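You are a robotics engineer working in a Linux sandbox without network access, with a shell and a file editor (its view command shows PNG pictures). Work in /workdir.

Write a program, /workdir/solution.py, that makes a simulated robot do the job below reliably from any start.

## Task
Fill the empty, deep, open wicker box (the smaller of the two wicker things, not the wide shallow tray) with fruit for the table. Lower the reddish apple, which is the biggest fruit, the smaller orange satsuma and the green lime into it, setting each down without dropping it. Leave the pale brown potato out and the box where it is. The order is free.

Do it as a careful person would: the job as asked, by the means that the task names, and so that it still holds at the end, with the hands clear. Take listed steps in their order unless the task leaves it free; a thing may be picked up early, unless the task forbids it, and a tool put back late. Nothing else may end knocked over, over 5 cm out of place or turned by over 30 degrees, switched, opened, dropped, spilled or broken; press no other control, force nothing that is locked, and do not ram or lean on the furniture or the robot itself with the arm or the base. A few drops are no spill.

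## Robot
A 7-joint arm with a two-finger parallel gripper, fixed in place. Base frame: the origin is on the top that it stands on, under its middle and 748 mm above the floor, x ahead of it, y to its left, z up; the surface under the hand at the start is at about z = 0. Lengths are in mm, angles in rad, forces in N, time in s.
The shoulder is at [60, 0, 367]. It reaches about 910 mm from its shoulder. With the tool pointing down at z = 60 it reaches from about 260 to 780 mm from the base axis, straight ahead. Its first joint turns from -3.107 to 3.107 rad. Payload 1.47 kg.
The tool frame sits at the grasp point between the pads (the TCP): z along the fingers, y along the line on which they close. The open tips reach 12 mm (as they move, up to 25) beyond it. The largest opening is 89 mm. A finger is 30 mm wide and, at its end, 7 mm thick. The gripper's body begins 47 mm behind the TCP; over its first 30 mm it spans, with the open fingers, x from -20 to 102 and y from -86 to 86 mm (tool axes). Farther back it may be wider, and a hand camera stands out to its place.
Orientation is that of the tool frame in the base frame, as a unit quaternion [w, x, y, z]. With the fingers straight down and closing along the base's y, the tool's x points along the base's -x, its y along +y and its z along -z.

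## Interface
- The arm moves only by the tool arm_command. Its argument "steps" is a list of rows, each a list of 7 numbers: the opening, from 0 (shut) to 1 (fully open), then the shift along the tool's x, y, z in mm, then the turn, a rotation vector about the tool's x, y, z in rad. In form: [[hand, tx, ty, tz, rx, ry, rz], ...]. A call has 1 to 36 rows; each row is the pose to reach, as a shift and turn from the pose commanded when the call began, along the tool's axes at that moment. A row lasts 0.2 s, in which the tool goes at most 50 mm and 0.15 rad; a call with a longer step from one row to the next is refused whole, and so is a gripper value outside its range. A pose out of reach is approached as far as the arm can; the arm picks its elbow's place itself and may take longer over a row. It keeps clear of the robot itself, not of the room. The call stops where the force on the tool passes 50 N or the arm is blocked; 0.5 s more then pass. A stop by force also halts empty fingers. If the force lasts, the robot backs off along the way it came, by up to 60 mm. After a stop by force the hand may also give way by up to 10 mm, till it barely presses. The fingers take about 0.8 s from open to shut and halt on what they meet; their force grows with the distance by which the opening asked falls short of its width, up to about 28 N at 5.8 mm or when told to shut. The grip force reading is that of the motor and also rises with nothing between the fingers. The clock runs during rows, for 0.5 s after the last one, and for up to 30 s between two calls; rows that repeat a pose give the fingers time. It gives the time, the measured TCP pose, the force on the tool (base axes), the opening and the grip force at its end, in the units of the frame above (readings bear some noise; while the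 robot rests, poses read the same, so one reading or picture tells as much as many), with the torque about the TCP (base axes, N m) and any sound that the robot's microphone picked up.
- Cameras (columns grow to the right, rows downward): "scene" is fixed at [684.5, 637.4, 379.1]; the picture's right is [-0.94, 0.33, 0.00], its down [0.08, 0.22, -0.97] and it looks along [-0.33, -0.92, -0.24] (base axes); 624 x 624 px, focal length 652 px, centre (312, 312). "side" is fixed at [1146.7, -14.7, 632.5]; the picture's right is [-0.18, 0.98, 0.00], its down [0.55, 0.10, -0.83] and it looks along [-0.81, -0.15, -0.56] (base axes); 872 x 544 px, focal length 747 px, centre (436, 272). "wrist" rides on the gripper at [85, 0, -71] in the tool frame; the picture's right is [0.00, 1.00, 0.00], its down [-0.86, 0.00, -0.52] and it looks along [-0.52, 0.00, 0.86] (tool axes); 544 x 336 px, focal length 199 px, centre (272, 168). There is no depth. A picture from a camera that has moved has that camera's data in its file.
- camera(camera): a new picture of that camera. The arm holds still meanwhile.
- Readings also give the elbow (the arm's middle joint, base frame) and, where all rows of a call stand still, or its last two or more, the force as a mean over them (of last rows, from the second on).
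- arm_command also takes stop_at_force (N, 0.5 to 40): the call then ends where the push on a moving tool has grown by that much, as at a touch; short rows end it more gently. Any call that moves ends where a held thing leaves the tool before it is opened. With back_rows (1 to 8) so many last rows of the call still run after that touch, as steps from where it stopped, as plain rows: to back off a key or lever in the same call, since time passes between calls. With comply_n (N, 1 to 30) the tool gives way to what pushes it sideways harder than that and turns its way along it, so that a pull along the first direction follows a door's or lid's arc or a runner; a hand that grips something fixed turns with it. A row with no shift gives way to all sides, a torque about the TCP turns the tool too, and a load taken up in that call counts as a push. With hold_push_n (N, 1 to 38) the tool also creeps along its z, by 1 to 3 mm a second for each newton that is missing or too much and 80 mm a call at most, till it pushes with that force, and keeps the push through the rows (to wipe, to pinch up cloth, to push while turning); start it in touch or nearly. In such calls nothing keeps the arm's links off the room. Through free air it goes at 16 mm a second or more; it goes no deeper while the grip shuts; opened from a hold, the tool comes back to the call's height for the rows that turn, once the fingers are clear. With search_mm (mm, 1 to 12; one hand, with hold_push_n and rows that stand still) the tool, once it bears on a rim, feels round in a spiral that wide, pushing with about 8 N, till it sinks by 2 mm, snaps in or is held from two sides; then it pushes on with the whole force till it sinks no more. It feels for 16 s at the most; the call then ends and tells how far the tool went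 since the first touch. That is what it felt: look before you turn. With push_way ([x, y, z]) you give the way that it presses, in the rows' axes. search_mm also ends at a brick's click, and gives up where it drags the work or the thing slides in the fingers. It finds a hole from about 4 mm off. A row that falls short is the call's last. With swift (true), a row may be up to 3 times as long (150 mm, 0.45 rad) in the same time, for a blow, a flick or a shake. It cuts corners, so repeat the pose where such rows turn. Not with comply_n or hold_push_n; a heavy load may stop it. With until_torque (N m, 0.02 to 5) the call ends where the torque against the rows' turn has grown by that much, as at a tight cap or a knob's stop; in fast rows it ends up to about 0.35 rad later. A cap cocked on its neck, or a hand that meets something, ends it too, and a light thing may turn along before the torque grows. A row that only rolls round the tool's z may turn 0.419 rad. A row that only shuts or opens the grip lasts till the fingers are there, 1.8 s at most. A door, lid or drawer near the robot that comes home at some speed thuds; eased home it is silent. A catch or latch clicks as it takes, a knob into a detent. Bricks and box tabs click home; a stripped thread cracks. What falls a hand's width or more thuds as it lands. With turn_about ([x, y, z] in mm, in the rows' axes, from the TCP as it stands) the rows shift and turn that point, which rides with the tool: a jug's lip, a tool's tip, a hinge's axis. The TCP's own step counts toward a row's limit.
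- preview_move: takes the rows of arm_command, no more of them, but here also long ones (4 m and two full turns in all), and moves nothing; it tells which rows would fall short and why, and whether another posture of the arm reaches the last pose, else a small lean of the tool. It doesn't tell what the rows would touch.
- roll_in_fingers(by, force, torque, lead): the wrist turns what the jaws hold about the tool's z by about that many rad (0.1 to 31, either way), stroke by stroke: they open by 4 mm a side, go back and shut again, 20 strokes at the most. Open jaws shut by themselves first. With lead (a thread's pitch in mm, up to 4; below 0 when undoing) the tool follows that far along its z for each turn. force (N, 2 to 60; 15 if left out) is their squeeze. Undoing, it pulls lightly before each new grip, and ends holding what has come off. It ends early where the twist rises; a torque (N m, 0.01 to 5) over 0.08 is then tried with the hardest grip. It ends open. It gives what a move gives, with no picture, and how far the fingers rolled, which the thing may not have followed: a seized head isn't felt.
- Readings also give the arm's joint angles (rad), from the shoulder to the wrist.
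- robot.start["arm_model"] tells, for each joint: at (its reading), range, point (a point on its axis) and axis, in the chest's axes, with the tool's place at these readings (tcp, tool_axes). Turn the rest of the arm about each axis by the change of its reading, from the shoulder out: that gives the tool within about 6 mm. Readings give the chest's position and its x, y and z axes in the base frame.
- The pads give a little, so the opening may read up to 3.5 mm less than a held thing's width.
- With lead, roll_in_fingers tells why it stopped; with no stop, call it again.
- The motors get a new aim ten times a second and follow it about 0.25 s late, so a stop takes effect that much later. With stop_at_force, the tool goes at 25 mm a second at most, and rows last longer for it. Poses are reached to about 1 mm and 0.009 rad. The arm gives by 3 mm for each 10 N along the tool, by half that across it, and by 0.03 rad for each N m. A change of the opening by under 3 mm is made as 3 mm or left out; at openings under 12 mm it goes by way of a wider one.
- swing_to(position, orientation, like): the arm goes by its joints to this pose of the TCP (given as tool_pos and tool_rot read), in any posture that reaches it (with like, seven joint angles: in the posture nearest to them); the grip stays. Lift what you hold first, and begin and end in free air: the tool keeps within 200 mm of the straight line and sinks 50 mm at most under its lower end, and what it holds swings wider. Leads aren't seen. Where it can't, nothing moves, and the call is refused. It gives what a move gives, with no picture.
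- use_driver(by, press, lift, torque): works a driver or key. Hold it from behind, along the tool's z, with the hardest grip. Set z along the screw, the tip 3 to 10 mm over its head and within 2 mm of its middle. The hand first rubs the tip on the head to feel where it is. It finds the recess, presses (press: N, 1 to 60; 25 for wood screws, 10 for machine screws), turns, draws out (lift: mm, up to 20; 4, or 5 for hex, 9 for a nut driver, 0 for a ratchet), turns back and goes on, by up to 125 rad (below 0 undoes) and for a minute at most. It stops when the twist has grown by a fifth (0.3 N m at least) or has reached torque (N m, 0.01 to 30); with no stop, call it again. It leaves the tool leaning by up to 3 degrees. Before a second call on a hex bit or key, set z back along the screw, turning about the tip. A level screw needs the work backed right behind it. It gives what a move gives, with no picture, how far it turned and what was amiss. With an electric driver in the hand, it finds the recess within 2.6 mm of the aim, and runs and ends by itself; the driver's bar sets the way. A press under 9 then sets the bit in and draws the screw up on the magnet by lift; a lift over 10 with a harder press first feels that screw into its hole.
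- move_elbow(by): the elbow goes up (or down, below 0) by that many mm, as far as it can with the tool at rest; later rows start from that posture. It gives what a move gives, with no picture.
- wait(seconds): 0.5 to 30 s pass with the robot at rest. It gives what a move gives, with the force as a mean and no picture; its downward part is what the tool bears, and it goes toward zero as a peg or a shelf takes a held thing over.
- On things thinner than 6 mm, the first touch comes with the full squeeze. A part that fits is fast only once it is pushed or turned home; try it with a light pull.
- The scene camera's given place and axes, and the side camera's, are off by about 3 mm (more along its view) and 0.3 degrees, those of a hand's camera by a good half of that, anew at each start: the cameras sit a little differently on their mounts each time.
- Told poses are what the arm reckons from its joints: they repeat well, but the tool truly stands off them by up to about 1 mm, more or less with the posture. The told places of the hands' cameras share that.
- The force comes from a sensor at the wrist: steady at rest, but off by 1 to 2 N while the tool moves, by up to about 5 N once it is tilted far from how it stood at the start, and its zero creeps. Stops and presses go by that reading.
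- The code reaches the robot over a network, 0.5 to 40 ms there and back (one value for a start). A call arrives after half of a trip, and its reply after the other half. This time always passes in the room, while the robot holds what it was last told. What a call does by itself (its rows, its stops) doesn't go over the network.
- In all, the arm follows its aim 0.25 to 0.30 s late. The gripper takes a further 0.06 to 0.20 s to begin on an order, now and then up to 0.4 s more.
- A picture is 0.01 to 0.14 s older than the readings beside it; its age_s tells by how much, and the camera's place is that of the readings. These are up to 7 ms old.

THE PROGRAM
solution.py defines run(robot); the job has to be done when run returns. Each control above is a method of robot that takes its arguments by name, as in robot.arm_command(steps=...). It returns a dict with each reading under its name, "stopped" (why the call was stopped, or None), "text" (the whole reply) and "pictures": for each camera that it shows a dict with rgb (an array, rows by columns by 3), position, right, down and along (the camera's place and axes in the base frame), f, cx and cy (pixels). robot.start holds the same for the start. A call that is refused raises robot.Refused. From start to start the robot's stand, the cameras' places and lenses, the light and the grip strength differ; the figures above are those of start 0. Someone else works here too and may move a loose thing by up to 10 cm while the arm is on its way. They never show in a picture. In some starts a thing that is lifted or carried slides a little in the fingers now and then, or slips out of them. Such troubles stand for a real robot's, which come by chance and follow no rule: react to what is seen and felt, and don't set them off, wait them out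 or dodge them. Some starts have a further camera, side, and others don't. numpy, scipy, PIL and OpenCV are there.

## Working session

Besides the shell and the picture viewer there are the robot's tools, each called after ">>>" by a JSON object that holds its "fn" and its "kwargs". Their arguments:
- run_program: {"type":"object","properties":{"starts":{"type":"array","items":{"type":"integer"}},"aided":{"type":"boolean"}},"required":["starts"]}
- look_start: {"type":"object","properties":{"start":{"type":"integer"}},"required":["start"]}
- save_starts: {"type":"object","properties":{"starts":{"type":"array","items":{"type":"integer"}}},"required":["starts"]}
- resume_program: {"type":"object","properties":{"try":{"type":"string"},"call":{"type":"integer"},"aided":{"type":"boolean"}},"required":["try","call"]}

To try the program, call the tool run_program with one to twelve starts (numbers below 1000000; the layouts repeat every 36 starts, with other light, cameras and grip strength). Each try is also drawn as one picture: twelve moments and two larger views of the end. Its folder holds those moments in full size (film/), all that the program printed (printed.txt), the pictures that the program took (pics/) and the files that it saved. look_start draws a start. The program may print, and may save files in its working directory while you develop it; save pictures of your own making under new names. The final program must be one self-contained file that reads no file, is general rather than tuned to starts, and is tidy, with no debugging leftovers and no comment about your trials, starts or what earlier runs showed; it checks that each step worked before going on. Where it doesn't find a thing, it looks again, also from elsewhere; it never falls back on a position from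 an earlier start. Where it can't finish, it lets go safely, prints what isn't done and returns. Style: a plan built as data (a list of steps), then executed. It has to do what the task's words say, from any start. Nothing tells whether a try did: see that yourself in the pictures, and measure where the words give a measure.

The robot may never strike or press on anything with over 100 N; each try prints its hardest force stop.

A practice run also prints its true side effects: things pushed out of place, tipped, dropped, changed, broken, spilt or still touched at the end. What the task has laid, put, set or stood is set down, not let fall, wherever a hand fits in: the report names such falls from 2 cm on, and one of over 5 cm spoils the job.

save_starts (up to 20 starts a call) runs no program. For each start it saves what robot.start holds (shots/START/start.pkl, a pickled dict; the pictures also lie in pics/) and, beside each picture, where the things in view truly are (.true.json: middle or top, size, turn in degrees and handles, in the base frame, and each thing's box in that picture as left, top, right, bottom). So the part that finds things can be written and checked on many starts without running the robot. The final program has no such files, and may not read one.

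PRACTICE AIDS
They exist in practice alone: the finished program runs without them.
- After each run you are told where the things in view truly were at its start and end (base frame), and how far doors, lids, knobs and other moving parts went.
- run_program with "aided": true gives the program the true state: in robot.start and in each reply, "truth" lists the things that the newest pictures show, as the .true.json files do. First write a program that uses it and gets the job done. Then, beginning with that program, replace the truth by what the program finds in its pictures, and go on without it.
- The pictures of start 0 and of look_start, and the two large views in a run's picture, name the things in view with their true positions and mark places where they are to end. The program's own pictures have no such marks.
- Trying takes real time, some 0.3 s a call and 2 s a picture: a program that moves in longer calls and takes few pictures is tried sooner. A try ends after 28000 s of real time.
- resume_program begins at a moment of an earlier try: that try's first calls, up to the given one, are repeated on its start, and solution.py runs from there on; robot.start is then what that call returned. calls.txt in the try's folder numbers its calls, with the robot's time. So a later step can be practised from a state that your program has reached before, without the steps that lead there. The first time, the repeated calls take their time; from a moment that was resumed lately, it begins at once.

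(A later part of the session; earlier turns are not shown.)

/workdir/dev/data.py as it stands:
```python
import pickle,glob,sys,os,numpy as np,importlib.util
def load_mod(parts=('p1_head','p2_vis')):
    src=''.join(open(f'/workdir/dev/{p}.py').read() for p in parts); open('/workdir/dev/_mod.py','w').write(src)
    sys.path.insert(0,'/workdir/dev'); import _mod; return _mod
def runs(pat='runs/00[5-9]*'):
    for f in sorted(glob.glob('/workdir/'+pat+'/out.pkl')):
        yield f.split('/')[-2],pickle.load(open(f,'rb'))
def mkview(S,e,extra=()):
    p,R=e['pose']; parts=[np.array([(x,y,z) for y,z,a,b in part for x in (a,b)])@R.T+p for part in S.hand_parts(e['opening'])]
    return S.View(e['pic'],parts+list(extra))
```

```bash
cd /workdir && cat dev/main.py
```

```text
"""Fill the deep wicker box with the lime, the satsuma and the apple.

The hand camera finds the fruits by their outlines and the box by its pale rim.
The box is a tight fit for the hand, so each fruit has a spot and a lean of the
hand of its own; it is picked up with that lean and lowered till it touches.
Lengths are in mm, angles in rad, forces in N.
"""
from collections import Counter
from dataclasses import dataclass, replace
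from itertools import combinations, product

import cv2
import numpy as np
from scipy.optimize import least_squares, minimize
from scipy.spatial.transform import Rotation

UP = np.array([0.0, 0.0, 1.0])


def turn_z(angle):
    cos, sin = np.cos(angle), np.sin(angle)
    return np.array([[cos, -sin, 0.0], [sin, cos, 0.0], [0.0, 0.0, 1.0]])


def wrapped(angle, period=2 * np.pi):
    return (angle + period / 2) % period - period / 2


def bearing(point):
    return np.arctan2(point[1], point[0])


def at_height(point, z):
    return np.array([point[0], point[1], z], float)


# ---------------------------------------------------------------- the things

@dataclass(frozen=True)
class Round:
    """A fruit or the potato: a sphere flattened to the given half height.

    looks holds the usual value and the play of its reddest and its middle hue
    (degrees), its fullest saturation and the clarity of its outline.
    """
    name: str
    radius: float
    half_height: float
    looks: tuple

    def scaled(self, scale):
        return replace(self, radius=self.radius * scale, half_height=self.half_height * scale)


@dataclass(frozen=True)
class Basket:
    """An open wicker basket: half its outer sides, its depth, its rim's middle and its yaw."""
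    half: tuple
    depth: float
    top: float
    x: float = 0.0
    y: float = 0.0
    yaw: float = 0.0

    @property
    def middle(self):
        return np.array([self.x, self.y, self.top])

    @property
    def floor(self):
        return self.top - self.depth

    @property
    def inner(self):
        return np.array(self.half) - WALL

    @property
    def heading(self):
        """The direction across the basket that leads away from the robot."""
        return self.yaw + np.pi / 2

    def to_base(self, points):
        """Base coordinates of points given along and across the basket (z stays)."""
        return np.asarray(points, float) @ turn_z(self.yaw).T + [self.x, self.y, 0.0]

    def to_local(self, points):
        return (np.asarray(points, float) - [self.x, self.y, 0.0]) @ turn_z(self.yaw)

    def covers(self, points):
        return np.all(np.abs(self.to_local(points)[..., :2]) < self.inner, axis=-1)

    def shift_from(self, other):
        """About how far the rim's ends lie from those of the other."""
        return np.hypot(self.x - other.x, self.y - other.y) + self.half[0] * abs(self.yaw - other.yaw)


LIME = Round("lime", 26.0, 22.0, ((68, 14), (80, 9), (0.93, 0.07), (0.90, 0.10)))
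SATSUMA = Round("satsuma", 28.0, 22.5, ((25, 9), (34, 13), (0.94, 0.10), (0.90, 0.10)))
APPLE = Round("apple", 36.0, 30.5, ((13, 5), (25, 10), (0.92, 0.06), (0.86, 0.10)))
POTATO = Round("potato", 34.0, 23.0, ((29, 3), (38, 5), (0.82, 0.05), (0.71, 0.08)))
FRUITS = (LIME, SATSUMA, APPLE)
POTATO_HALF_LENGTH = 45.0
BOX = Basket((98.5, 73.5), 87.0, 103.0)
TRAY = Basket((193.5, 133.5), 54.0, 62.0)
WALL = 10.0
SIDES = ((0, -1), (0, 1), (1, -1), (1, 1))


# ------------------------------------------------------------------ the hand

FULL_OPENING = 88.8
HAND_CAMERA = np.array([85.0, 0.0, -71.0])
CAMERA_SLANT = 0.543
HAND_LENGTH = 247.0
PAST_MIDDLE = 14.0


def hand_axes(heading, lean):
    """Fingers down, the camera's side towards heading and raised by lean."""
    return Rotation.from_euler("ZYX", [heading, -lean, np.pi]).as_matrix()


def camera_pose(place, heading, lean=CAMERA_SLANT):
    """The tool's pose that puts the camera at place; it looks straight down by default."""
    axes = hand_axes(heading, lean)
    return place - axes @ HAND_CAMERA, axes


def finger_linkage(opening):
    """The (y, z) of a finger's upper pin and of its knuckle's tip, in tool axes."""
    angle = np.arccos((opening / 2 - 9.0) / 55.0)
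    pivot = np.array([35.0, -90.9])
    return (pivot + 55.0 * np.array([np.cos(angle), np.sin(angle)]),
            pivot + 56.0 * np.array([np.cos(angle - 0.46), np.sin(angle - 0.46)]))


def usual_hold(fruit):
    """The fruit's middle in tool axes when the shut finger tips reach well past it."""
    tips = finger_linkage(2 * fruit.radius)[0][1] + 61.0
    return np.array([0.0, 0.0, tips - PAST_MIDDLE])


def hand_parts(opening):
    """The hand as convex parts, each an outline of rows (y, z, least x, most x)."""
    pin, knuckle = finger_linkage(opening)
    slabs = [(pin + [(-26, 22), (-26, 61), (-19, 61), (-19, 22)], 15),
             (pin + [(-19, 22), (-19, 50), (-13, 50), (-13, 22)], 8),
             (np.vstack([pin + [(-22, 20), (-12, 22), (-8.5, 15)], (30, -76), (14, -72)]), 14),
             (np.vstack([pin + [(-12, 21), (5, 4)], knuckle, knuckle + (-3, -5), (35, -91)]), 7)]
    parts = [np.array([(side * y, z, -half, half) for y, z in outline])
             for outline, half in slabs for side in (-1, 1)]
    parts.append(np.array([(-52, -47, -20, 27), (52, -47, -20, 27),
                           (52, -125, -35, 35), (-52, -125, -35, 35)], float))
    return parts


def hand_points(opening):
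    """Points on the edges of the hand, its camera and its plug, in tool axes."""
    mounts = [np.array([(-14, -67, 76, 102), (14, -67, 76, 102)], float),
              np.array([(-19, -83, -58, -30), (19, -83, -58, -30),
                        (19, -120, -58, -30), (-19, -120, -58, -30)], float)]
    points = []
    for part in hand_parts(opening) + mounts:
        for a, b in zip(part, np.roll(part, -1, axis=0)):
            for y, z, low, high in np.linspace(a, b, int(np.hypot(*(a - b)[:2]) / 4) + 2):
                points += [(x, y, z) for x in (low, (low + high) / 2, high)]
    return np.array(points)


# ------------------------------------------------- room for the hand to go down

def wall_gaps(points, basket, inside):
    """The room between the points and a basket's walls, all the way down from above."""
    local = basket.to_local(points)
    if inside:
        room = np.array([basket.inner[side] - sign * local[:, side] for side, sign in SIDES])
    else:
        room = (np.abs(local[:, :2]) - basket.half).max(axis=1)[None]
    above = points[:, 2] - basket.top
    return list(np.where(above > 0, np.hypot(np.maximum(room, 0), above), room).min(axis=1))


def round_gap(points, thing, centre):
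    """The room between the points and a round thing, all the way down from above."""
    radius = POTATO_HALF_LENGTH if thing is POTATO else thing.radius
    above = np.maximum(points[:, 2] - centre[2], 0) * radius / thing.half_height
    return np.hypot(np.linalg.norm((points - centre)[:, :2], axis=1), above).min() - radius


# A spot is a fruit's place along and across the box, the hand's turn and its lean.
SPOTS = {LIME: (8.0, -32.0, 0.0, 0.03), SATSUMA: (40.0, 17.0, -0.77, 0.37), APPLE: (-35.5, 15.0, 0.75, 0.32)}
SPOT_LIMITS = np.array([(-60.0, -37.0, -1.2, -0.05), (60.0, 37.0, 1.2, 0.38)])
RELEASE_PLAY = 8.0


def spot_pose(box, fruit, spot, hold):
    """The tool's pose that has the held fruit on its spot, and the fruit's middle there."""
    along, across, turn, lean = spot
    centre = box.to_base([along, across, box.floor + fruit.half_height])
    axes = hand_axes(box.heading + turn, lean)
    return centre - axes @ hold, axes, centre


def arrange(box, contents, spots, holds):
    """Spots that leave room to lower the fruits in turn: the given ones if they still do."""
    hands = {fruit: hand_points(2 * fruit.radius + RELEASE_PLAY - 1) for fruit in spots}

    def gaps(flat):
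        lying, found = dict(contents), []
        for fruit, spot in zip(spots, flat.reshape(-1, 4)):
            position, axes, centre = spot_pose(box, fruit, spot, holds[fruit])
            points = hands[fruit] @ axes.T + position
            found += wall_gaps(points, box, True) + list(box.inner - np.abs(spot[:2]) - fruit.radius - 2)
            for other, place in lying.items():
                apart = np.linalg.norm((centre - place)[:2]) - fruit.radius - other.radius + 3
                found += [round_gap(points, other, place), apart]
            lying[fruit] = centre
        return np.array(found)

    low, high = np.tile(SPOT_LIMITS, len(spots))
    best = np.concatenate(list(spots.values()))
    seeds = [np.clip(best, low + 1e-3, high - 1e-3), *np.random.default_rng(0).uniform(low, high, (25, len(low)))]
    for seed, enough in zip(seeds, [2.5] + [0.0] * 25):
        if gaps(best).min() >= enough:
            break
        tried = least_squares(lambda flat: np.maximum(7 - gaps(flat), 0) ** 2, seed, bounds=(low, high),
                              x_scale=high - low, max_nfev=30).x
        best = max(best, tried, key=lambda flat: gaps(flat).min())
    return dict(zip(spots, best.reshape(-1, 4)))


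# -------------------------------------------------------------------- vision

WORST_MISMATCH = 14.0


class View:
    """A picture, its camera's geometry and which of its pixels the hand leaves free."""

    def __init__(self, picture, mount_error, hidden_by):
        self.axes = np.array([picture[key] for key in ("right", "down", "along")], float)
        self.origin = np.array(picture["position"], float) + mount_error @ self.axes
        self.focal = picture["f"]
        self.centre = np.array([picture["cx"], picture["cy"]]) - 0.5
        self.rgb = np.asarray(picture["rgb"], np.float32) / 255
        self.lab = cv2.cvtColor(self.rgb, cv2.COLOR_RGB2Lab) * np.float32([0.7, 1.4, 1.0])
        self.paleness = cv2.GaussianBlur(self.rgb[..., 1], (0, 0), 0.6)
        self.free = np.pad(np.ones(np.subtract(self.paleness.shape, 6), np.float32), 3)
        for corners in hidden_by:
            self.hide(self.project(corners))
        self.edges = self._edge_directions()

    def hide(self, pixels):
        hull = cv2.convexHull(np.clip(pixels, -4000, 4000).astype(np.int32))
        cv2.fillConvexPoly(self.free, hull, 0)
        cv2.polylines(self.free, [hull], True, 0, 6)

    def _edge_directions(self):
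        """Per pixel, an edge's doubled angle as a vector, near unit length on any clear edge."""
        gy, gx = np.gradient(cv2.GaussianBlur(self.lab, (0, 0), 0.9), axis=(0, 1))
        power = (gx * gx + gy * gy).sum(axis=2)
        doubled = np.dstack([(gx * gx - gy * gy).sum(axis=2), (2 * gx * gy).sum(axis=2)])
        grain = np.clip(3 * np.percentile(power[self.free > 0], 30), 1.0, 6.0)
        return (doubled * (self.free / (power + grain))[..., None]).astype(np.float32)

    def project(self, points):
        local = (np.asarray(points) - self.origin) @ self.axes.T
        return self.centre + self.focal * local[..., :2] / np.maximum(local[..., 2:], 1.0)


def sample(image, pixels):
    """The image's values at these pixels, zero outside it."""
    flat = pixels.reshape(-1, 2).astype(np.float32)
    count = len(flat)
    flat = np.pad(flat, ((0, 1024 - count % 1024), (0, 0))).reshape(-1, 1024, 2)
    values = cv2.remap(image, flat, None, cv2.INTER_LINEAR, borderMode=cv2.BORDER_CONSTANT)
    return values.reshape((-1,) + image.shape[2:])[:count].reshape(pixels.shape[:-1] + image.shape[2:])


def grid(span, step):
    """Offsets (rows by columns by 2) that cover a square."""
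    line = np.arange(-span, span + step / 2, step)
    return np.dstack(np.meshgrid(line, line))


def outline(view, thing, centres, count):
    """The pixels of a round thing's outline, for each of the given centres."""
    squash = np.array([1.0, 1.0, thing.half_height / thing.radius])
    ray = (centres - view.origin) / squash
    distance = np.linalg.norm(ray, axis=-1, keepdims=True)
    ray = ray / distance
    across = np.cross(ray, view.axes[0] / squash)
    across /= np.linalg.norm(across, axis=-1, keepdims=True)
    angles = np.linspace(0, 2 * np.pi, count, endpoint=False)[:, None]
    ring = np.cos(angles) * across[..., None, :] + np.sin(angles) * np.cross(ray, across)[..., None, :]
    spread = thing.radius / np.sqrt(np.maximum(distance ** 2 - thing.radius ** 2, 1.0))
    return view.project(view.origin + 100 * (ray[..., None, :] + spread[..., None] * ring) * squash)


def clarity(view, pixels, blur):
    """How well the picture's edges run along each outline: 1 at best, about 0 by chance."""
    tangent = np.roll(pixels, 1, axis=-2) - np.roll(pixels, -1, axis=-2)
    tx, ty = tangent[..., 0], tangent[..., 1]
    found = sample(cv2.GaussianBlur(view.edges, (0, 0), blur), pixels)
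    agreement = ((ty * ty - tx * tx) * found[..., 0] - 2 * tx * ty * found[..., 1]) / (tx * tx + ty * ty + 1e-9)
    return agreement.mean(axis=-1) / np.maximum(sample(view.free, pixels).mean(axis=-1), 0.75)


def trace_outline(view, thing, centre):
    """Follow the edge near the expected outline: the line of sight, the scale and the pixels."""
    scales = np.linspace(0.7, 1.3, 41)
    angles = np.linspace(0, 2 * np.pi, 64, endpoint=False)
    waves = np.column_stack([np.ones(64), np.cos(angles), np.sin(angles), np.cos(2 * angles), np.sin(2 * angles)])
    pixels = np.stack([outline(view, thing.scaled(scale), centre, 64) for scale in scales], axis=1)
    profiles = sample(cv2.GaussianBlur(view.lab, (0, 0), 0.7), pixels)
    steps = np.linalg.norm(np.gradient(profiles, axis=1), axis=2) * (sample(view.free, pixels) > 0.99)
    fit = expected = np.array([1.0, 0, 0, 0, 0])
    for band in (0.12, 0.08, 0.05):
        near = steps * np.exp(-0.5 * ((scales - (waves @ fit)[:, None]) / band) ** 2)
        edge, strength = scales[near.argmax(axis=1)], near.max(axis=1)
        weight = np.minimum(strength / (np.median(strength) + 1e-6), 1.0)
        fit = least_squares(lambda shape: np.append(weight * (waves @ shape - edge), 0.7 * (shape - expected)),
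                            fit, loss="soft_l1", f_scale=0.02).x
    traced = np.array([[np.interp(scale, scales, pixels[k, :, axis]) for axis in (0, 1)]
                       for k, scale in enumerate(waves @ fit)])
    rays = np.column_stack([(traced - view.centre) / view.focal, np.ones(64)]) @ view.axes
    rays /= np.linalg.norm(rays, axis=1, keepdims=True)
    sight = np.linalg.norm(np.roll(rays, 1, axis=0) - np.roll(rays, -1, axis=0), axis=1) @ rays
    return sight / np.linalg.norm(sight), fit[0], traced


def mismatch(view, thing, scale, traced):
    """How unlike the thing a traced outline and its colours are, in squared units of play."""
    middle = traced.mean(axis=0)
    pixels = middle + np.linspace(0.1, 0.85, 8)[:, None, None] * (traced - middle)
    colours = sample(view.rgb, pixels)[sample(view.free, pixels) > 0.99]
    if len(colours) < 250:
        return np.inf
    red, green, blue = colours.T
    hues = np.percentile(np.degrees(np.arctan2(np.sqrt(3) * (green - blue), 2 * red - green - blue)), (3, 50))
< truncated lines 342-581 >
...e(self, fruit):
        return fruit in self.settled and self.in_box(fruit)

    def set_box(self, box):
        """Note the box's place; what lies in it goes along."""
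        for thing in filter(self.in_box, list(self.places)):
            self.places[thing] = box.to_base(self.box.to_local(self.places[thing]))
        self.box = box

    def note_rounds(self, view, middle, span):
        """Find the round things within span of middle and note their places."""
        offsets = grid(span, 4.0)
        ground = np.dstack([offsets + middle[:2], np.zeros(offsets.shape[:2])])
        for basket in filter(None, (self.tray, self.box)):
            ground[basket.covers(ground), 2] = basket.floor
        things = [thing for thing in FRUITS + (POTATO,) if thing is not self.held]
        found = find_rounds(view, things, ground, self.places)
        for thing, centre in found.items():
            self.places = {other: place for other, place in self.places.items()
                           if not overlap(thing, centre, other, place)}
            self.places[thing] = self.last_trace[thing] = centre
        return found

    def lookouts(self):
        middle = bearing(self.box.middle) if self.box else self.start_bearing
        return [(middle + aside, distance, height) for aside, distance, height in LOOKOUTS]

    def look_from(self, outward, distance, height):
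        """A picture of the table from a lookout, and the place in its middle."""
        self.go_to(*camera_pose(turn_z(outward) @ [distance, 0, height], outward, 0.32))
        return self.look(), turn_z(outward) @ [distance - 0.15 * height, 0, 0]

    def survey(self):
        """Look over the table till the box shows, and note what else is in view."""
        for lookout in self.lookouts():
            view, middle = self.look_from(*lookout)
            box = search_rim(view, BOX, middle, 450)
            if box:
                self.set_box(box)
                self.tray = search_rim(view, TRAY, box.middle, 200) or self.tray
            self.note_rounds(view, middle, 460)
            if box:
                return
        raise Setback("the box was not found")

    def look_into_box(self, turn=0.0):
        """Measure the box from straight above, and note what lies in and around it."""
        for _ in range(4):
            expected, heading = self.box, self.box.heading + turn
            self.go_to(*camera_pose(expected.middle + turn_z(heading) @ [-45, 0, 250], heading))
            view = self.look()
            box = search_rim(view, expected, expected.middle, 130)
            if box is None:
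                self.survey()
                continue
            self.set_box(fit_rim(view, box, free_height=True))
            if self.box.shift_from(expected) < 30:
                self.tray = search_rim(view, TRAY, box.middle, 200) or self.tray
                self.note_rounds(view, box.middle, 260)
                return view
        raise Setback("the box could not be measured")

    def rearrange(self, fruit):
        """Make sure that this fruit and those after it have room in the box."""
        contents = {thing: place for thing, place in self.places.items() if self.in_box(thing) and thing is not fruit}
        coming = {later: self.spots[later] for later in FRUITS[FRUITS.index(fruit):] if later not in contents}
        self.spots.update(arrange(self.box, contents, coming, self.holds))

    # The hand and what it holds

    def has_grip(self, fruit):
        return 2 * fruit.half_height - 16 < self.arm.opening < 2 * fruit.radius + 6

    def check_hold(self):
        """Raise a setback if the held fruit has left the fingers."""
        if self.arm.reading["stopped"]:
            self.arm.set_opening(0.0)
        if not self.has_grip(self.held):
            fruit, self.held = self.held, None
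            self.last_trace[fruit] = self.arm.position
            raise Setback(f"the {fruit.name} slipped out of the fingers")

    def carry(self, position, axes, step=25.0):
        arrived = self.arm.try_move(position, axes, step)
        reason = self.arm.reading["stopped"] or "a pose was out of reach"
        self.check_hold()
        if not arrived:
            raise Setback(reason)

    def go_to(self, position, axes):
        """Go to a pose high over the table, rising first."""
        if self.held is None:
            self.arm.swing(position, axes)
            return
        if self.arm.is_low():
            self.carry(at_height(self.arm.position, CRUISE_HEIGHT), self.arm.axes)
        self.carry(position, axes)

    def look(self):
        """A picture; where a fruit is held, note how far it has slid down and leave it out."""
        view = self.arm.look()
        if self.held:
            holds = self.holds[self.held] - np.arange(-5.0, 20.0)[:, None] * (UP @ self.arm.axes)
            outlines = outline(view, self.held, holds @ self.arm.axes.T + self.arm.position, 64)
            best = np.argmax(clarity(view, outlines, 2.0))
            self.holds[self.held] = holds[best]
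            view.hide(outlines[best])
        return view

    def choose_grasp(self, fruit):
        """The hand's axes and opening that suit the place and the arm best, and the room they leave."""
        centre, (_, _, spot_turn, spot_lean) = self.places[fruit], self.spots[fruit]
        hands = {opening: hand_points(opening) for opening in (FULL_OPENING, 2 * fruit.radius + 10)}

        def rate(heading, lean, opening):
            axes = hand_axes(heading, lean)
            position = centre - axes @ usual_hold(fruit)
            points = hands[opening] @ axes.T + position
            gaps = [round_gap(points, thing, place) for thing, place in self.places.items() if thing is not fruit]
            for basket in filter(None, (self.tray, self.box)):
                gaps += wall_gaps(points, basket, basket.covers(centre))
            wrist = np.linalg.norm((position - HAND_LENGTH * axes[:, 2])[:2])
            failures = sum(np.linalg.norm(place - centre) < 15 and abs(wrapped(failed - heading)) < 0.5
                           for place, failed in self.failed_grasps)
            cost = (max(15 - min(gaps), 0) ** 2 + 0.3 * max(360 - wrist, wrist - 700, 0) + 200 * failures
                    + 2 * abs(wrapped(heading - self.box.heading - spot_turn)) + 30 * abs(lean - spot_lean)
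                    + 0.5 * (FULL_OPENING - opening))
            return cost, axes, opening, min(gaps)

        grasps = product(bearing(centre) + np.linspace(-1.8, 1.8, 37), (spot_lean, -0.2, 0.0, 0.2, 0.37), hands)
        return min((rate(*grasp) for grasp in grasps), key=lambda rating: rating[0])[1:]

    def reach_around(self, fruit, axes, opening):
        """Hover, look, go down around the fruit and look again; False unless it lies between the fingers."""
        expected, to_tool = self.places[fruit], -axes @ usual_hold(fruit)
        self.arm.swing(at_height(expected + to_tool, CRUISE_HEIGHT), axes)
        self.arm.set_opening(opening)
        self.arm.move(expected + to_tool + HOVER * UP, axes)
        centre = self.note_rounds(self.look(), expected, 220).get(fruit)
        if centre is None and not self.in_box(fruit):
            self.places.pop(fruit, None)
        if centre is None or np.linalg.norm(centre - expected) > 15:
            return False
        self.arm.move(centre + to_tool + (HOVER - 20) * UP, axes)
        if not self.arm.try_move(centre + to_tool, axes, 5.0, stop_at_force=4):
            self.failed_grasps.append((centre, bearing(axes[:, 0])))
            return False
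        seen = self.note_rounds(self.look(), centre, 40).get(fruit)
        return seen is not None and np.linalg.norm(seen - centre) < 6

    def hover_over_spot(self, fruit):
        """Bring the held fruit over its spot; False unless the box shows where it was measured."""
        self.rearrange(fruit)
        position, axes, _ = spot_pose(self.box, fruit, self.spots[fruit], self.holds[fruit])
        self.go_to(position + (HOVER + 10) * UP, axes)
        view = self.look()
        box = fit_rim(view, self.box, free_height=False)
        if not rim_shows(view, box) or box.shift_from(self.box) > 7:
            return False
        self.set_box(box)
        return True

    def touch_down(self, fruit, force):
        """Lower the held fruit till it touches; False unless that is at the height of the box's floor."""
        position, axes, _ = spot_pose(self.box, fruit, self.spots[fruit], self.holds[fruit])
        self.carry(position + (self.box.depth + 12) * UP, axes, 15.0)
        self.arm.try_move(position - 20 * UP, axes, 4.0, stop_at_force=force)
        touched, height = bool(self.arm.reading["stopped"]), self.arm.position[2] - position[2]
        self.check_hold()
        return touched and height < 14

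    def release(self):
        """Open just enough to free the fruit, and rise straight out."""
        self.arm.set_opening(self.arm.opening + RELEASE_PLAY)
        self.last_trace[self.held] = self.arm.position
        self.held = None
        self.arm.rise()

    # The steps of the plan

    def find_box(self):
        if self.box is None:
            self.survey()
        else:
            self.look_into_box()

    def calibrate_camera(self):
        """Learn how the camera sits on its mount from three looks at the box, turned far apart."""
        def misfit(guess, looks):
            error, middle = guess[:3], guess[3:]
            return np.concatenate([seen + error @ axes - middle for axes, seen in looks]
                                  + [0.25 * error, [0.4 * (middle[2] - BOX.top)]])

        for _ in range(3):
            if self.calibrated:
                return
            looks = [(self.look_into_box(turn).axes, self.box.middle) for turn in (1.0, 0.0, -1.0)]
            fit = least_squares(misfit, np.append(np.zeros(3), self.box.middle), args=(looks,))
            print("DBG cal", fit.x.round(1), np.abs(fit.fun).max().round(1))
            if np.abs(fit.fun).max() < 2.5:
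                self.arm.mount_error, (x, y, top) = fit.x[:3], fit.x[3:]
                self.set_box(replace(self.box, x=x, y=y, top=top))
                self.calibrated = True

    def find(self, fruit):
        """Look for a fruit whose place is not known: near its last trace first, then all over."""
        lookouts = self.lookouts()
        if fruit in self.last_trace:
            trace = self.last_trace[fruit]
            lookouts.insert(0, (bearing(trace), np.clip(np.hypot(*trace[:2]) + 40, 430, 720), 470))
        for lookout in lookouts:
            if fruit not in self.places:
                self.note_rounds(*self.look_from(*lookout), 460)
        for turn in (1.0, 0.0, -1.0):
            if fruit not in self.places:
                self.look_into_box(turn)
        if fruit not in self.places:
            raise Setback(f"the {fruit.name} was not found")

    def pick_up(self, fruit):
        """Grip and lift the fruit. One that fell into the box stays if the hand has no room there."""
        self.settled.discard(fruit)
        self.holds[fruit] = usual_hold(fruit)
        self.rearrange(fruit)
        for attempt in range(6):
            self.find(fruit)
            axes, opening, room = self.choose_grasp(fruit)
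            if self.in_box(fruit) and (room < 0 or attempt > 1):
                print(f"{fruit.name}: it fell into the box and stays where it lies")
                self.settled.add(fruit)
                return
            if self.reach_around(fruit, axes, opening):
                break
            print(f"{fruit.name}: not between the fingers, looking again")
        else:
            raise Setback(f"the fingers did not get around the {fruit.name}")
        self.pick_pose = self.arm.position, self.arm.axes
        self.arm.set_opening(0.0)
        if not self.has_grip(fruit):
            self.arm.set_opening(opening)
            raise Setback(f"the fingers did not close on the {fruit.name}")
        self.held = fruit
        self.holds[fruit] = self.arm.axes.T @ (self.places.pop(fruit) - self.arm.position) * [1, 0, 1]
        self.carry(at_height(self.arm.position, CRUISE_HEIGHT), self.arm.axes)

    def lower_into_box(self, fruit):
        """Set the fruit down on the box's floor, a little more firmly at each attempt."""
        for force in (3, 4, 6, 8):
            if not self.hover_over_spot(fruit):
                print(f"{fruit.name}: the box is not where it was, looking again")
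            elif not self.touch_down(fruit, force):
                print(f"{fruit.name}: no touch at the height of the floor, looking again")
            else:
                self.release()
                self.settled.add(fruit)
                return
            self.look_into_box()
        raise Setback(f"the {fruit.name} did not reach the floor of the box")

    def confirm(self, fruit):
        for turn in (0.0, 1.0, -1.0):
            if fruit not in self.places:
                self.look_into_box(turn)
        if not self.in_box(fruit):
            raise Setback(f"the {fruit.name} does not show in the box")

    def let_go(self):
        """Put a fruit that is still held back where it was taken, and get the hand clear."""
        if self.held:
            position, axes = self.pick_pose
            self.go_to(at_height(position, CRUISE_HEIGHT), axes)
            self.carry(position + HOVER * UP, axes)
            self.arm.try_move(position - 20 * UP, axes, 4.0, stop_at_force=4)
            self.release()
        self.arm.rise()
        self.arm.set_opening(FULL_OPENING)


# ------------------------------------------------------------------ the plan

TRIES = 5


@dataclass(frozen=True)
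class Step:
    """A method of Job, and the fruit that it is about, if any."""
    action: str
    fruit: Round = None


def build_plan(fruits):
    plan = [Step("find_box"), Step("calibrate_camera")]
    for fruit in fruits:
        plan += [Step(action, fruit) for action in ("find", "pick_up", "lower_into_box", "confirm")]
    return plan


def plan_after(setbacks):
    """Let go, then begin anew with the fruits that have tries left."""
    if setbacks[None] > TRIES:
        return []
    fruits = [fruit for fruit in FRUITS if setbacks[fruit] < TRIES and setbacks[None] < TRIES]
    return [Step("let_go")] + (build_plan(fruits) if fruits else [])


def run(robot):
    job, setbacks = Job(robot), Counter()
    plan = build_plan(FRUITS)
    while plan:
        step = plan.pop(0)
        action = getattr(job, step.action)
        try:
            if step.fruit is None:
                action()
            elif not job.is_done(step.fruit):
                action(step.fruit)
        except (Setback, robot.Refused) as setback:
            print(f"{step.action}: {setback}")
            setbacks[step.fruit] += 1
            plan = plan_after(setbacks)
    missing = [fruit.name for fruit in FRUITS if not job.in_box(fruit)]
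    print("Not done, not in the box: " + ", ".join(missing) if missing else "Done: all three fruits are in the box.")
```

```bash
cd /workdir && cat dev/mk.py && ls runs | tail -20 && ls dev && cat dev/t13.py
```

```text
import sys,pickle
cases=eval(sys.argv[1])
C={round(float(pickle.load(open(f'/workdir/shots/{n}/start.pkl','rb'))['tool_pos'][0])):v for n,v in cases.items()}
assert len(C)==len(cases)
open('/workdir/solution.py','w').write(open('/workdir/dev/main.py').read()+open('/workdir/dev/harness.py').read()+f'CASES = {C!r}\n')
008_start3
008_start4
008_start5
008_start6
009_start100
009_start1234
009_start21
009_start25
009_start29
009_start314159
009_start33
009_start47
009_start50001
009_start777777
011_start0
011_start1
011_start2
011_start3
011_start4
011_start64
_mod.py
a.png
aided.py
b.png
cal.pkl
cols.pkl
data.py
fit.py
fit2.py
harness.py
lib.py
m_scene.png
m_side.png
m_wrist.png
main.py
mk.py
mont.py
o1
o2
obs.pkl
p1_head.py
p2_vis.py
p3_rim.py
rows.pkl
summ.py
t1.py
t10.py
t11.py
t12.py
t13.py
t14.py
t15.py
t16.py
t17.py
t2.py
t3.py
t4.py
t5.py
t6.py
t7.py
t8.py
t9.py
vis.py
import sys; sys.path.insert(0,'/workdir')
import solution as S, numpy as np, pickle, time
from data import runs
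from dataclasses import replace
cal=pickle.load(open('cal.pkl','rb'))
POT={0:(205,-177,24),1:(134,-247,24),2:(170,-212,24)}
def tb(e,n='napkin basket',B=S.BOX):
    t=e['truth'][n]; return replace(B,x=t['centre'][0],y=t['centre'][1],yaw=np.radians(t['yaw']))
def mk(e,err):
    p,R=e['pose']
    return S.View(e['pic'],err,[np.array([(x,y,z) for y,z,a,b in part for x in (a,b)])@R.T+p for part in S.hand_parts(e['opening'])])
if __name__=='__main__':
  st={}
  for name,o in runs():
    n=int(name.split('start')[1])
    for e in o:
        k=e['name'].split('_')[0]
        if k not in('survey1','survey0','far','near','around','box'): continue
        v=mk(e,cal[name][:3]); box=tb(e)
        T={f:np.array(e['truth'][f.name]['centre'],float) for f in S.FRUITS if f.name in e['truth']}; T[S.POTATO]=np.array(POT[n%3],float)
        span=460 if k[:3]=='sur' else 40 if k=='around' else 220
        mid=np.array([500,0]) if k[:3]=='sur' else e['pose'][0][:2]
        g=S.grid(span,4.); G=np.dstack([g+mid,np.zeros(g.shape[:2])]); G[box.covers(G),2]=16
        found=S.find_rounds(v,S.FRUITS+(S.POTATO,),G,{})
        for t,s in found.items():
            er=np.linalg.norm((s.centre-T.get(t,np.inf))[:2])
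            if er>9: print('WRONG',name,e['name'],t.name,s.centre.round(),round(s.mismatch,1),round(er))
            else: st.setdefault((t.name,k[:6] if t.name in e['name'] or k[:3] in('box','sur') else 'side'),[]).append((er,s.mismatch))
        for t in T:
            if t not in found and (t.name in e['name'] and k!='box' or k=='box' and box.covers(T[t]) or k[:3]=='sur' and S.sample(v.free,S.outline(v,t,T[t],32)).mean()>.95): print('MISS',name,e['name'],t.name)
  for k in sorted(st): l=np.array(st[k]); print(k,len(l),np.median(l,0).round(1),l.max(0).round(1))
```

```bash
cd /workdir && sed -n 330,600p dev/main.py
```

```text
def mismatch(view, thing, scale, traced):
    """How unlike the thing a traced outline and its colours are, in squared units of play."""
    middle = traced.mean(axis=0)
    pixels = middle + np.linspace(0.1, 0.85, 8)[:, None, None] * (traced - middle)
    colours = sample(view.rgb, pixels)[sample(view.free, pixels) > 0.99]
    if len(colours) < 250:
        return np.inf
    red, green, blue = colours.T
    hues = np.percentile(np.degrees(np.arctan2(np.sqrt(3) * (green - blue), 2 * red - green - blue)), (3, 50))
    saturation = np.percentile(1 - colours.min(axis=1) / (colours.max(axis=1) + 1e-6), 95)
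    usual, play = np.transpose(thing.looks + ((1.0, 0.045),))
    return np.sum(((np.array([*hues, saturation, clarity(view, traced, 1.0), scale]) - usual) / play) ** 2)


@dataclass(frozen=True, eq=False)
class Sighting:
    thing: Round
    centre: np.ndarray
    mismatch: float


def sightings_of(view, thing, ground):
    """The likeliest places of a thing that rests on one of these points (rows by columns)."""
    centres = ground + thing.half_height * UP
    rays = view.origin - centres
    usable = (sample(view.free, view.project(centres)) > 0.5) & (rays[..., 2] > 0.55 * np.linalg.norm(rays, axis=-1))
    blur = np.clip(0.06 * thing.radius * view.focal / view.origin[2], 0.8, 2.5)
    scores = np.zeros(usable.shape, np.float32)
    scores[usable] = clarity(view, outline(view, thing, centres[usable], 32), blur)
    peaks = (scores > 0.28) & (scores >= cv2.dilate(scores, np.ones((11, 11))))
    for centre in centres[peaks][np.argsort(-scores[peaks])[:7]]:
        for _ in range(2):
            sight, scale, traced = trace_outline(view, thing, centre)
            centre = view.origin + sight * (centre[2] - view.origin[2]) / sight[2]
        yield Sighting(thing, centre, mismatch(view, thing, scale, traced))


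def overlap(thing, centre, other, other_centre):
    return np.linalg.norm(centre - other_centre) < 0.8 * (thing.radius + other.radius)


def find_rounds(view, things, ground, last_places):
    """The places of the things in view: the sightings that match best together, without overlap."""
    def merit(sighting):
        moved = np.linalg.norm(sighting.centre - last_places.get(sighting.thing, np.inf))
        return WORST_MISMATCH - sighting.mismatch + 4 * max(1 - moved / 25, 0)

    def apart(sightings):
        return not any(overlap(a.thing, a.centre, b.thing, b.centre) for a, b in combinations(sightings, 2))

    choices = [[None] + [s for s in sightings_of(view, thing, ground) if merit(s) > 0] for thing in things]
    readings = (list(filter(None, choice)) for choice in product(*choices))
    best = max(filter(apart, readings), key=lambda sightings: sum(map(merit, sightings)))
    return {sighting.thing: sighting.centre for sighting in best}


def rim_contrast(pale, dark):
    return np.tanh(8 * (pale - dark) / (pale + dark + 0.1))


def search_rim(view, basket, middle, span):
    """The best place for the basket's pale rim within span of middle, or None."""
    step, best_score, best = 3.0, 0.45, None
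    margin = int(basket.half[0] / step)
    count = int(span / step) + margin
    lens = np.array([[view.focal, 0, view.centre[0]], [0, view.focal, view.centre[1]], [0, 0, 1]]) @ view.axes
    for yaw in np.arange(0, np.pi, 3.3 / basket.half[0]):
        frame = replace(basket, x=middle[0], y=middle[1], yaw=yaw)
        corner = frame.to_base([-count * step, -count * step, basket.top])
        warp = lens @ np.column_stack([turn_z(yaw)[:, :2] * step, corner - view.origin])
        plan, free = (cv2.warpPerspective(image, warp, (2 * count + 1,) * 2,
                                          flags=cv2.WARP_INVERSE_MAP | cv2.INTER_LINEAR)
                      for image in (view.paleness, view.free))
        sums, seen = [], []
        for side, sign in SIDES:
            inward, axis = sign * round(WALL / step), 1 - side
            contrast = (0.7 * rim_contrast(plan, np.roll(plan, inward, axis))
                        + 0.3 * rim_contrast(plan, np.roll(plan, -inward, axis)))
            usable = free * np.roll(free, inward, axis)
            window = np.roll((1, int(2 * basket.inner[1 - side] / step) | 1), side)
            to_middle = -sign * round((basket.half[side] - WALL / 2) / step)
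            sums.append(np.roll(cv2.blur(contrast * usable, window), to_middle, axis))
            seen.append(np.roll(cv2.blur(usable, window), to_middle, axis))
        scores = rim_score(np.array(sums), np.array(seen), 3.3)[margin:-margin, margin:-margin]
        if scores.max() > best_score:
            row, column = np.array(np.unravel_index(scores.argmax(), scores.shape)) + margin - count
            x, y, _ = frame.to_base([column * step, row * step, 0])
            best_score, best = scores.max(), replace(frame, x=x, y=y)
    if best is None:
        return None
    return replace(best, yaw=bearing(best.middle) - np.pi / 2 + wrapped(best.heading - bearing(best.middle), np.pi))


def rim_score(sums, seen, sides_wanted):
    """The mean contrast along a rim, with extra weight on the weakest side in sight."""
    mean = sums.sum(axis=0) / np.maximum(seen.sum(axis=0), sides_wanted)
    weakest = np.where(seen > 0.25, sums / (seen + 1e-6), 1.0).min(axis=0)
    return (mean + np.minimum(mean, weakest)) / 2


def across_rim(view, basket, offsets):
    """Paleness by offset from the rim's middle line, side and place along it; and what is in sight."""
    points = np.full((len(offsets), 4, 60, 3), basket.top)
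    for k, (side, sign) in enumerate(SIDES):
        points[:, k, :, side] = sign * (basket.half[side] - WALL / 2 + np.array(offsets)[:, None])
        points[:, k, :, 1 - side] = np.linspace(-0.95, 0.95, 60) * basket.inner[1 - side]
    pixels = view.project(basket.to_base(points))
    return sample(view.paleness, pixels), sample(view.free, pixels).min(axis=0)


def rim_shows(view, basket):
    """Whether the part of the rim that is in sight lies where the basket has it."""
    (inside, rim, outside), seen = across_rim(view, basket, (-9, 0, 9))
    contrast = 0.7 * rim_contrast(rim, inside) + 0.3 * rim_contrast(rim, outside)
    return rim_score((contrast * seen).mean(axis=1), seen.mean(axis=1), 1.5) > 0.5


def fit_rim(view, basket, free_height):
    """The basket moved so that the edges of its rim lie on the picture's steepest steps."""
    def moved(change):
        return replace(basket, x=basket.x + change[0], y=basket.y + change[1],
                       yaw=basket.yaw + change[2] / 100, top=basket.top + free_height * change[3])

    def misfit(change, gap):
        edge = WALL / 2 + 0.5
        pale, _ = across_rim(view, moved(change), (-edge - gap, -edge + gap, edge - gap, edge + gap))
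        steps = (pale[1] - pale[0] + pale[2] - pale[3]) * seen
        return -steps.sum() / (level * seen.sum() + 1e-6) + 1e-4 * change[3] ** 2

    (_, rim, _), seen = across_rim(view, basket, (-12, 0, 12))
    level, change = np.percentile(rim, 80), np.zeros(4)
    for gap in (4.0, 2.0):
        simplex = change + np.vstack([np.zeros(4), gap * np.eye(4)])
        change = minimize(misfit, change, args=(gap,), method="Nelder-Mead",
                          options=dict(initial_simplex=simplex, xatol=0.05, fatol=1e-4)).x
    return moved(change)


# ------------------------------------------------------------------- the arm

CRUISE_HEIGHT = 200.0


class Setback(Exception):
    """A step did not work."""


class Arm:
    """Straight moves, swings, the grip and the hand's camera, with the latest readings."""

    def __init__(self, robot):
        self.robot = robot
        self.reading = robot.start
        self.grip = 1.0
        self.mount_error = np.zeros(3)

    @property
    def position(self):
        return np.array(self.reading["tool_pos"], float)

    @property
    def axes(self):
        return Rotation.from_quat(np.roll(self.reading["tool_rot"], -1)).as_matrix()

    @property
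    def opening(self):
        return float(np.clip(self.reading["opening"], 0.0, FULL_OPENING))

    def try_move(self, position, axes, step=30.0, **guard):
        """Go in a straight line; False where a stop or the arm's reach ends it short."""
        while True:
            shift = self.axes.T @ (position - self.position)
            turn = Rotation.from_matrix(self.axes.T @ axes).as_rotvec()
            count = int(max(np.linalg.norm(shift) / step, np.linalg.norm(turn) / 0.13)) + 1
            rows = [[self.grip, *(np.append(shift, turn) * k / count).tolist()] for k in range(1, count + 1)]
            before = self.position
            self.reading = self.robot.arm_command(steps=rows[:36], **guard)
            if self.reading["stopped"]:
                return False
            if count <= 36 or np.linalg.norm(self.position - before) < step:
                return np.linalg.norm(self.position - position) < 5.0

    def move(self, position, axes, step=30.0):
        if not self.try_move(position, axes, step):
            raise Setback(self.reading["stopped"] or "a pose was out of reach")

    def is_low(self):
        return self.position[2] < CRUISE_HEIGHT - 15

    def rise(self):
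        if self.is_low():
            self.move(at_height(self.position, CRUISE_HEIGHT), self.axes, 20.0)

    def swing(self, position, axes):
        """Go high over the table to a pose, with the elbow up and the camera's side outward."""
        self.rise()
        outward = bearing(position)
        posture = [outward, 0.2, 0.0, 1.8, 0.0, 1.0, wrapped(outward - bearing(axes[:, 0]))]
        try:
            self.reading = self.robot.swing_to(
                position=position.tolist(), orientation=np.roll(Rotation.from_matrix(axes).as_quat(), 1).tolist(),
                like=[float(angle) for angle in posture])
        except self.robot.Refused:
            self.move(position, axes)
        if self.reading["stopped"]:
            raise Setback(self.reading["stopped"])

    def set_opening(self, opening):
        self.grip = min(opening / FULL_OPENING, 1.0)
        self.reading = self.robot.arm_command(steps=[[self.grip, 0, 0, 0, 0, 0, 0]] * 4)

    def look(self):
        picture = self.robot.camera(camera="wrist")["pictures"]["wrist"]
        corners = [np.array([(x, y, z) for y, z, *sides in part for x in sides]) for part in hand_parts(self.opening)]
        return View(picture, self.mount_error, [part @ self.axes.T + self.position for part in corners])


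# ------------------------------------------------------------------- the job

# Places to look at the table from: the camera's bearing off the middle of the work,
# its distance from the base and its height.
LOOKOUTS = [*product((0.0, -0.55, 0.55, 1.1, -1.1), (600,), (560,)),
            *product((-0.8, -0.3, 0.3, 0.8), (430, 720), (470,))]
HOVER = 115.0


class Job:
    """What is known of the table, and the steps of the work."""

    def __init__(self, robot):
        self.arm = Arm(robot)
        self.start_bearing = bearing(self.arm.position)
        self.box = self.tray = None
        self.calibrated = False
        self.places = {}
        self.last_trace = {}
        self.spots = dict(SPOTS)
        self.holds = {fruit: usual_hold(fruit) for fruit in FRUITS}
        self.held = None
        self.pick_pose = None
        self.failed_grasps = []
        self.settled = set()

    # What is where

    def in_box(self, thing):
        return thing in self.places and self.box is not None and bool(self.box.covers(self.places[thing]))

    def is_done(self, fruit):
        return fruit in self.settled and self.in_box(fruit)

    def set_box(self, box):
        """Note the box's place; what lies in it goes along."""
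        for thing in filter(self.in_box, list(self.places)):
            self.places[thing] = box.to_base(self.box.to_local(self.places[thing]))
        self.box = box

    def note_rounds(self, view, middle, span):
        """Find the round things within span of middle and note their places."""
        offsets = grid(span, 4.0)
        ground = np.dstack([offsets + middle[:2], np.zeros(offsets.shape[:2])])
        for basket in filter(None, (self.tray, self.box)):
            ground[basket.covers(ground), 2] = basket.floor
        things = [thing for thing in FRUITS + (POTATO,) if thing is not self.held]
        found = find_rounds(view, things, ground, self.places)
        for thing, centre in found.items():
            self.places = {other: place for other, place in self.places.items()
                           if not overlap(thing, centre, other, place)}
            self.places[thing] = self.last_trace[thing] = centre
```

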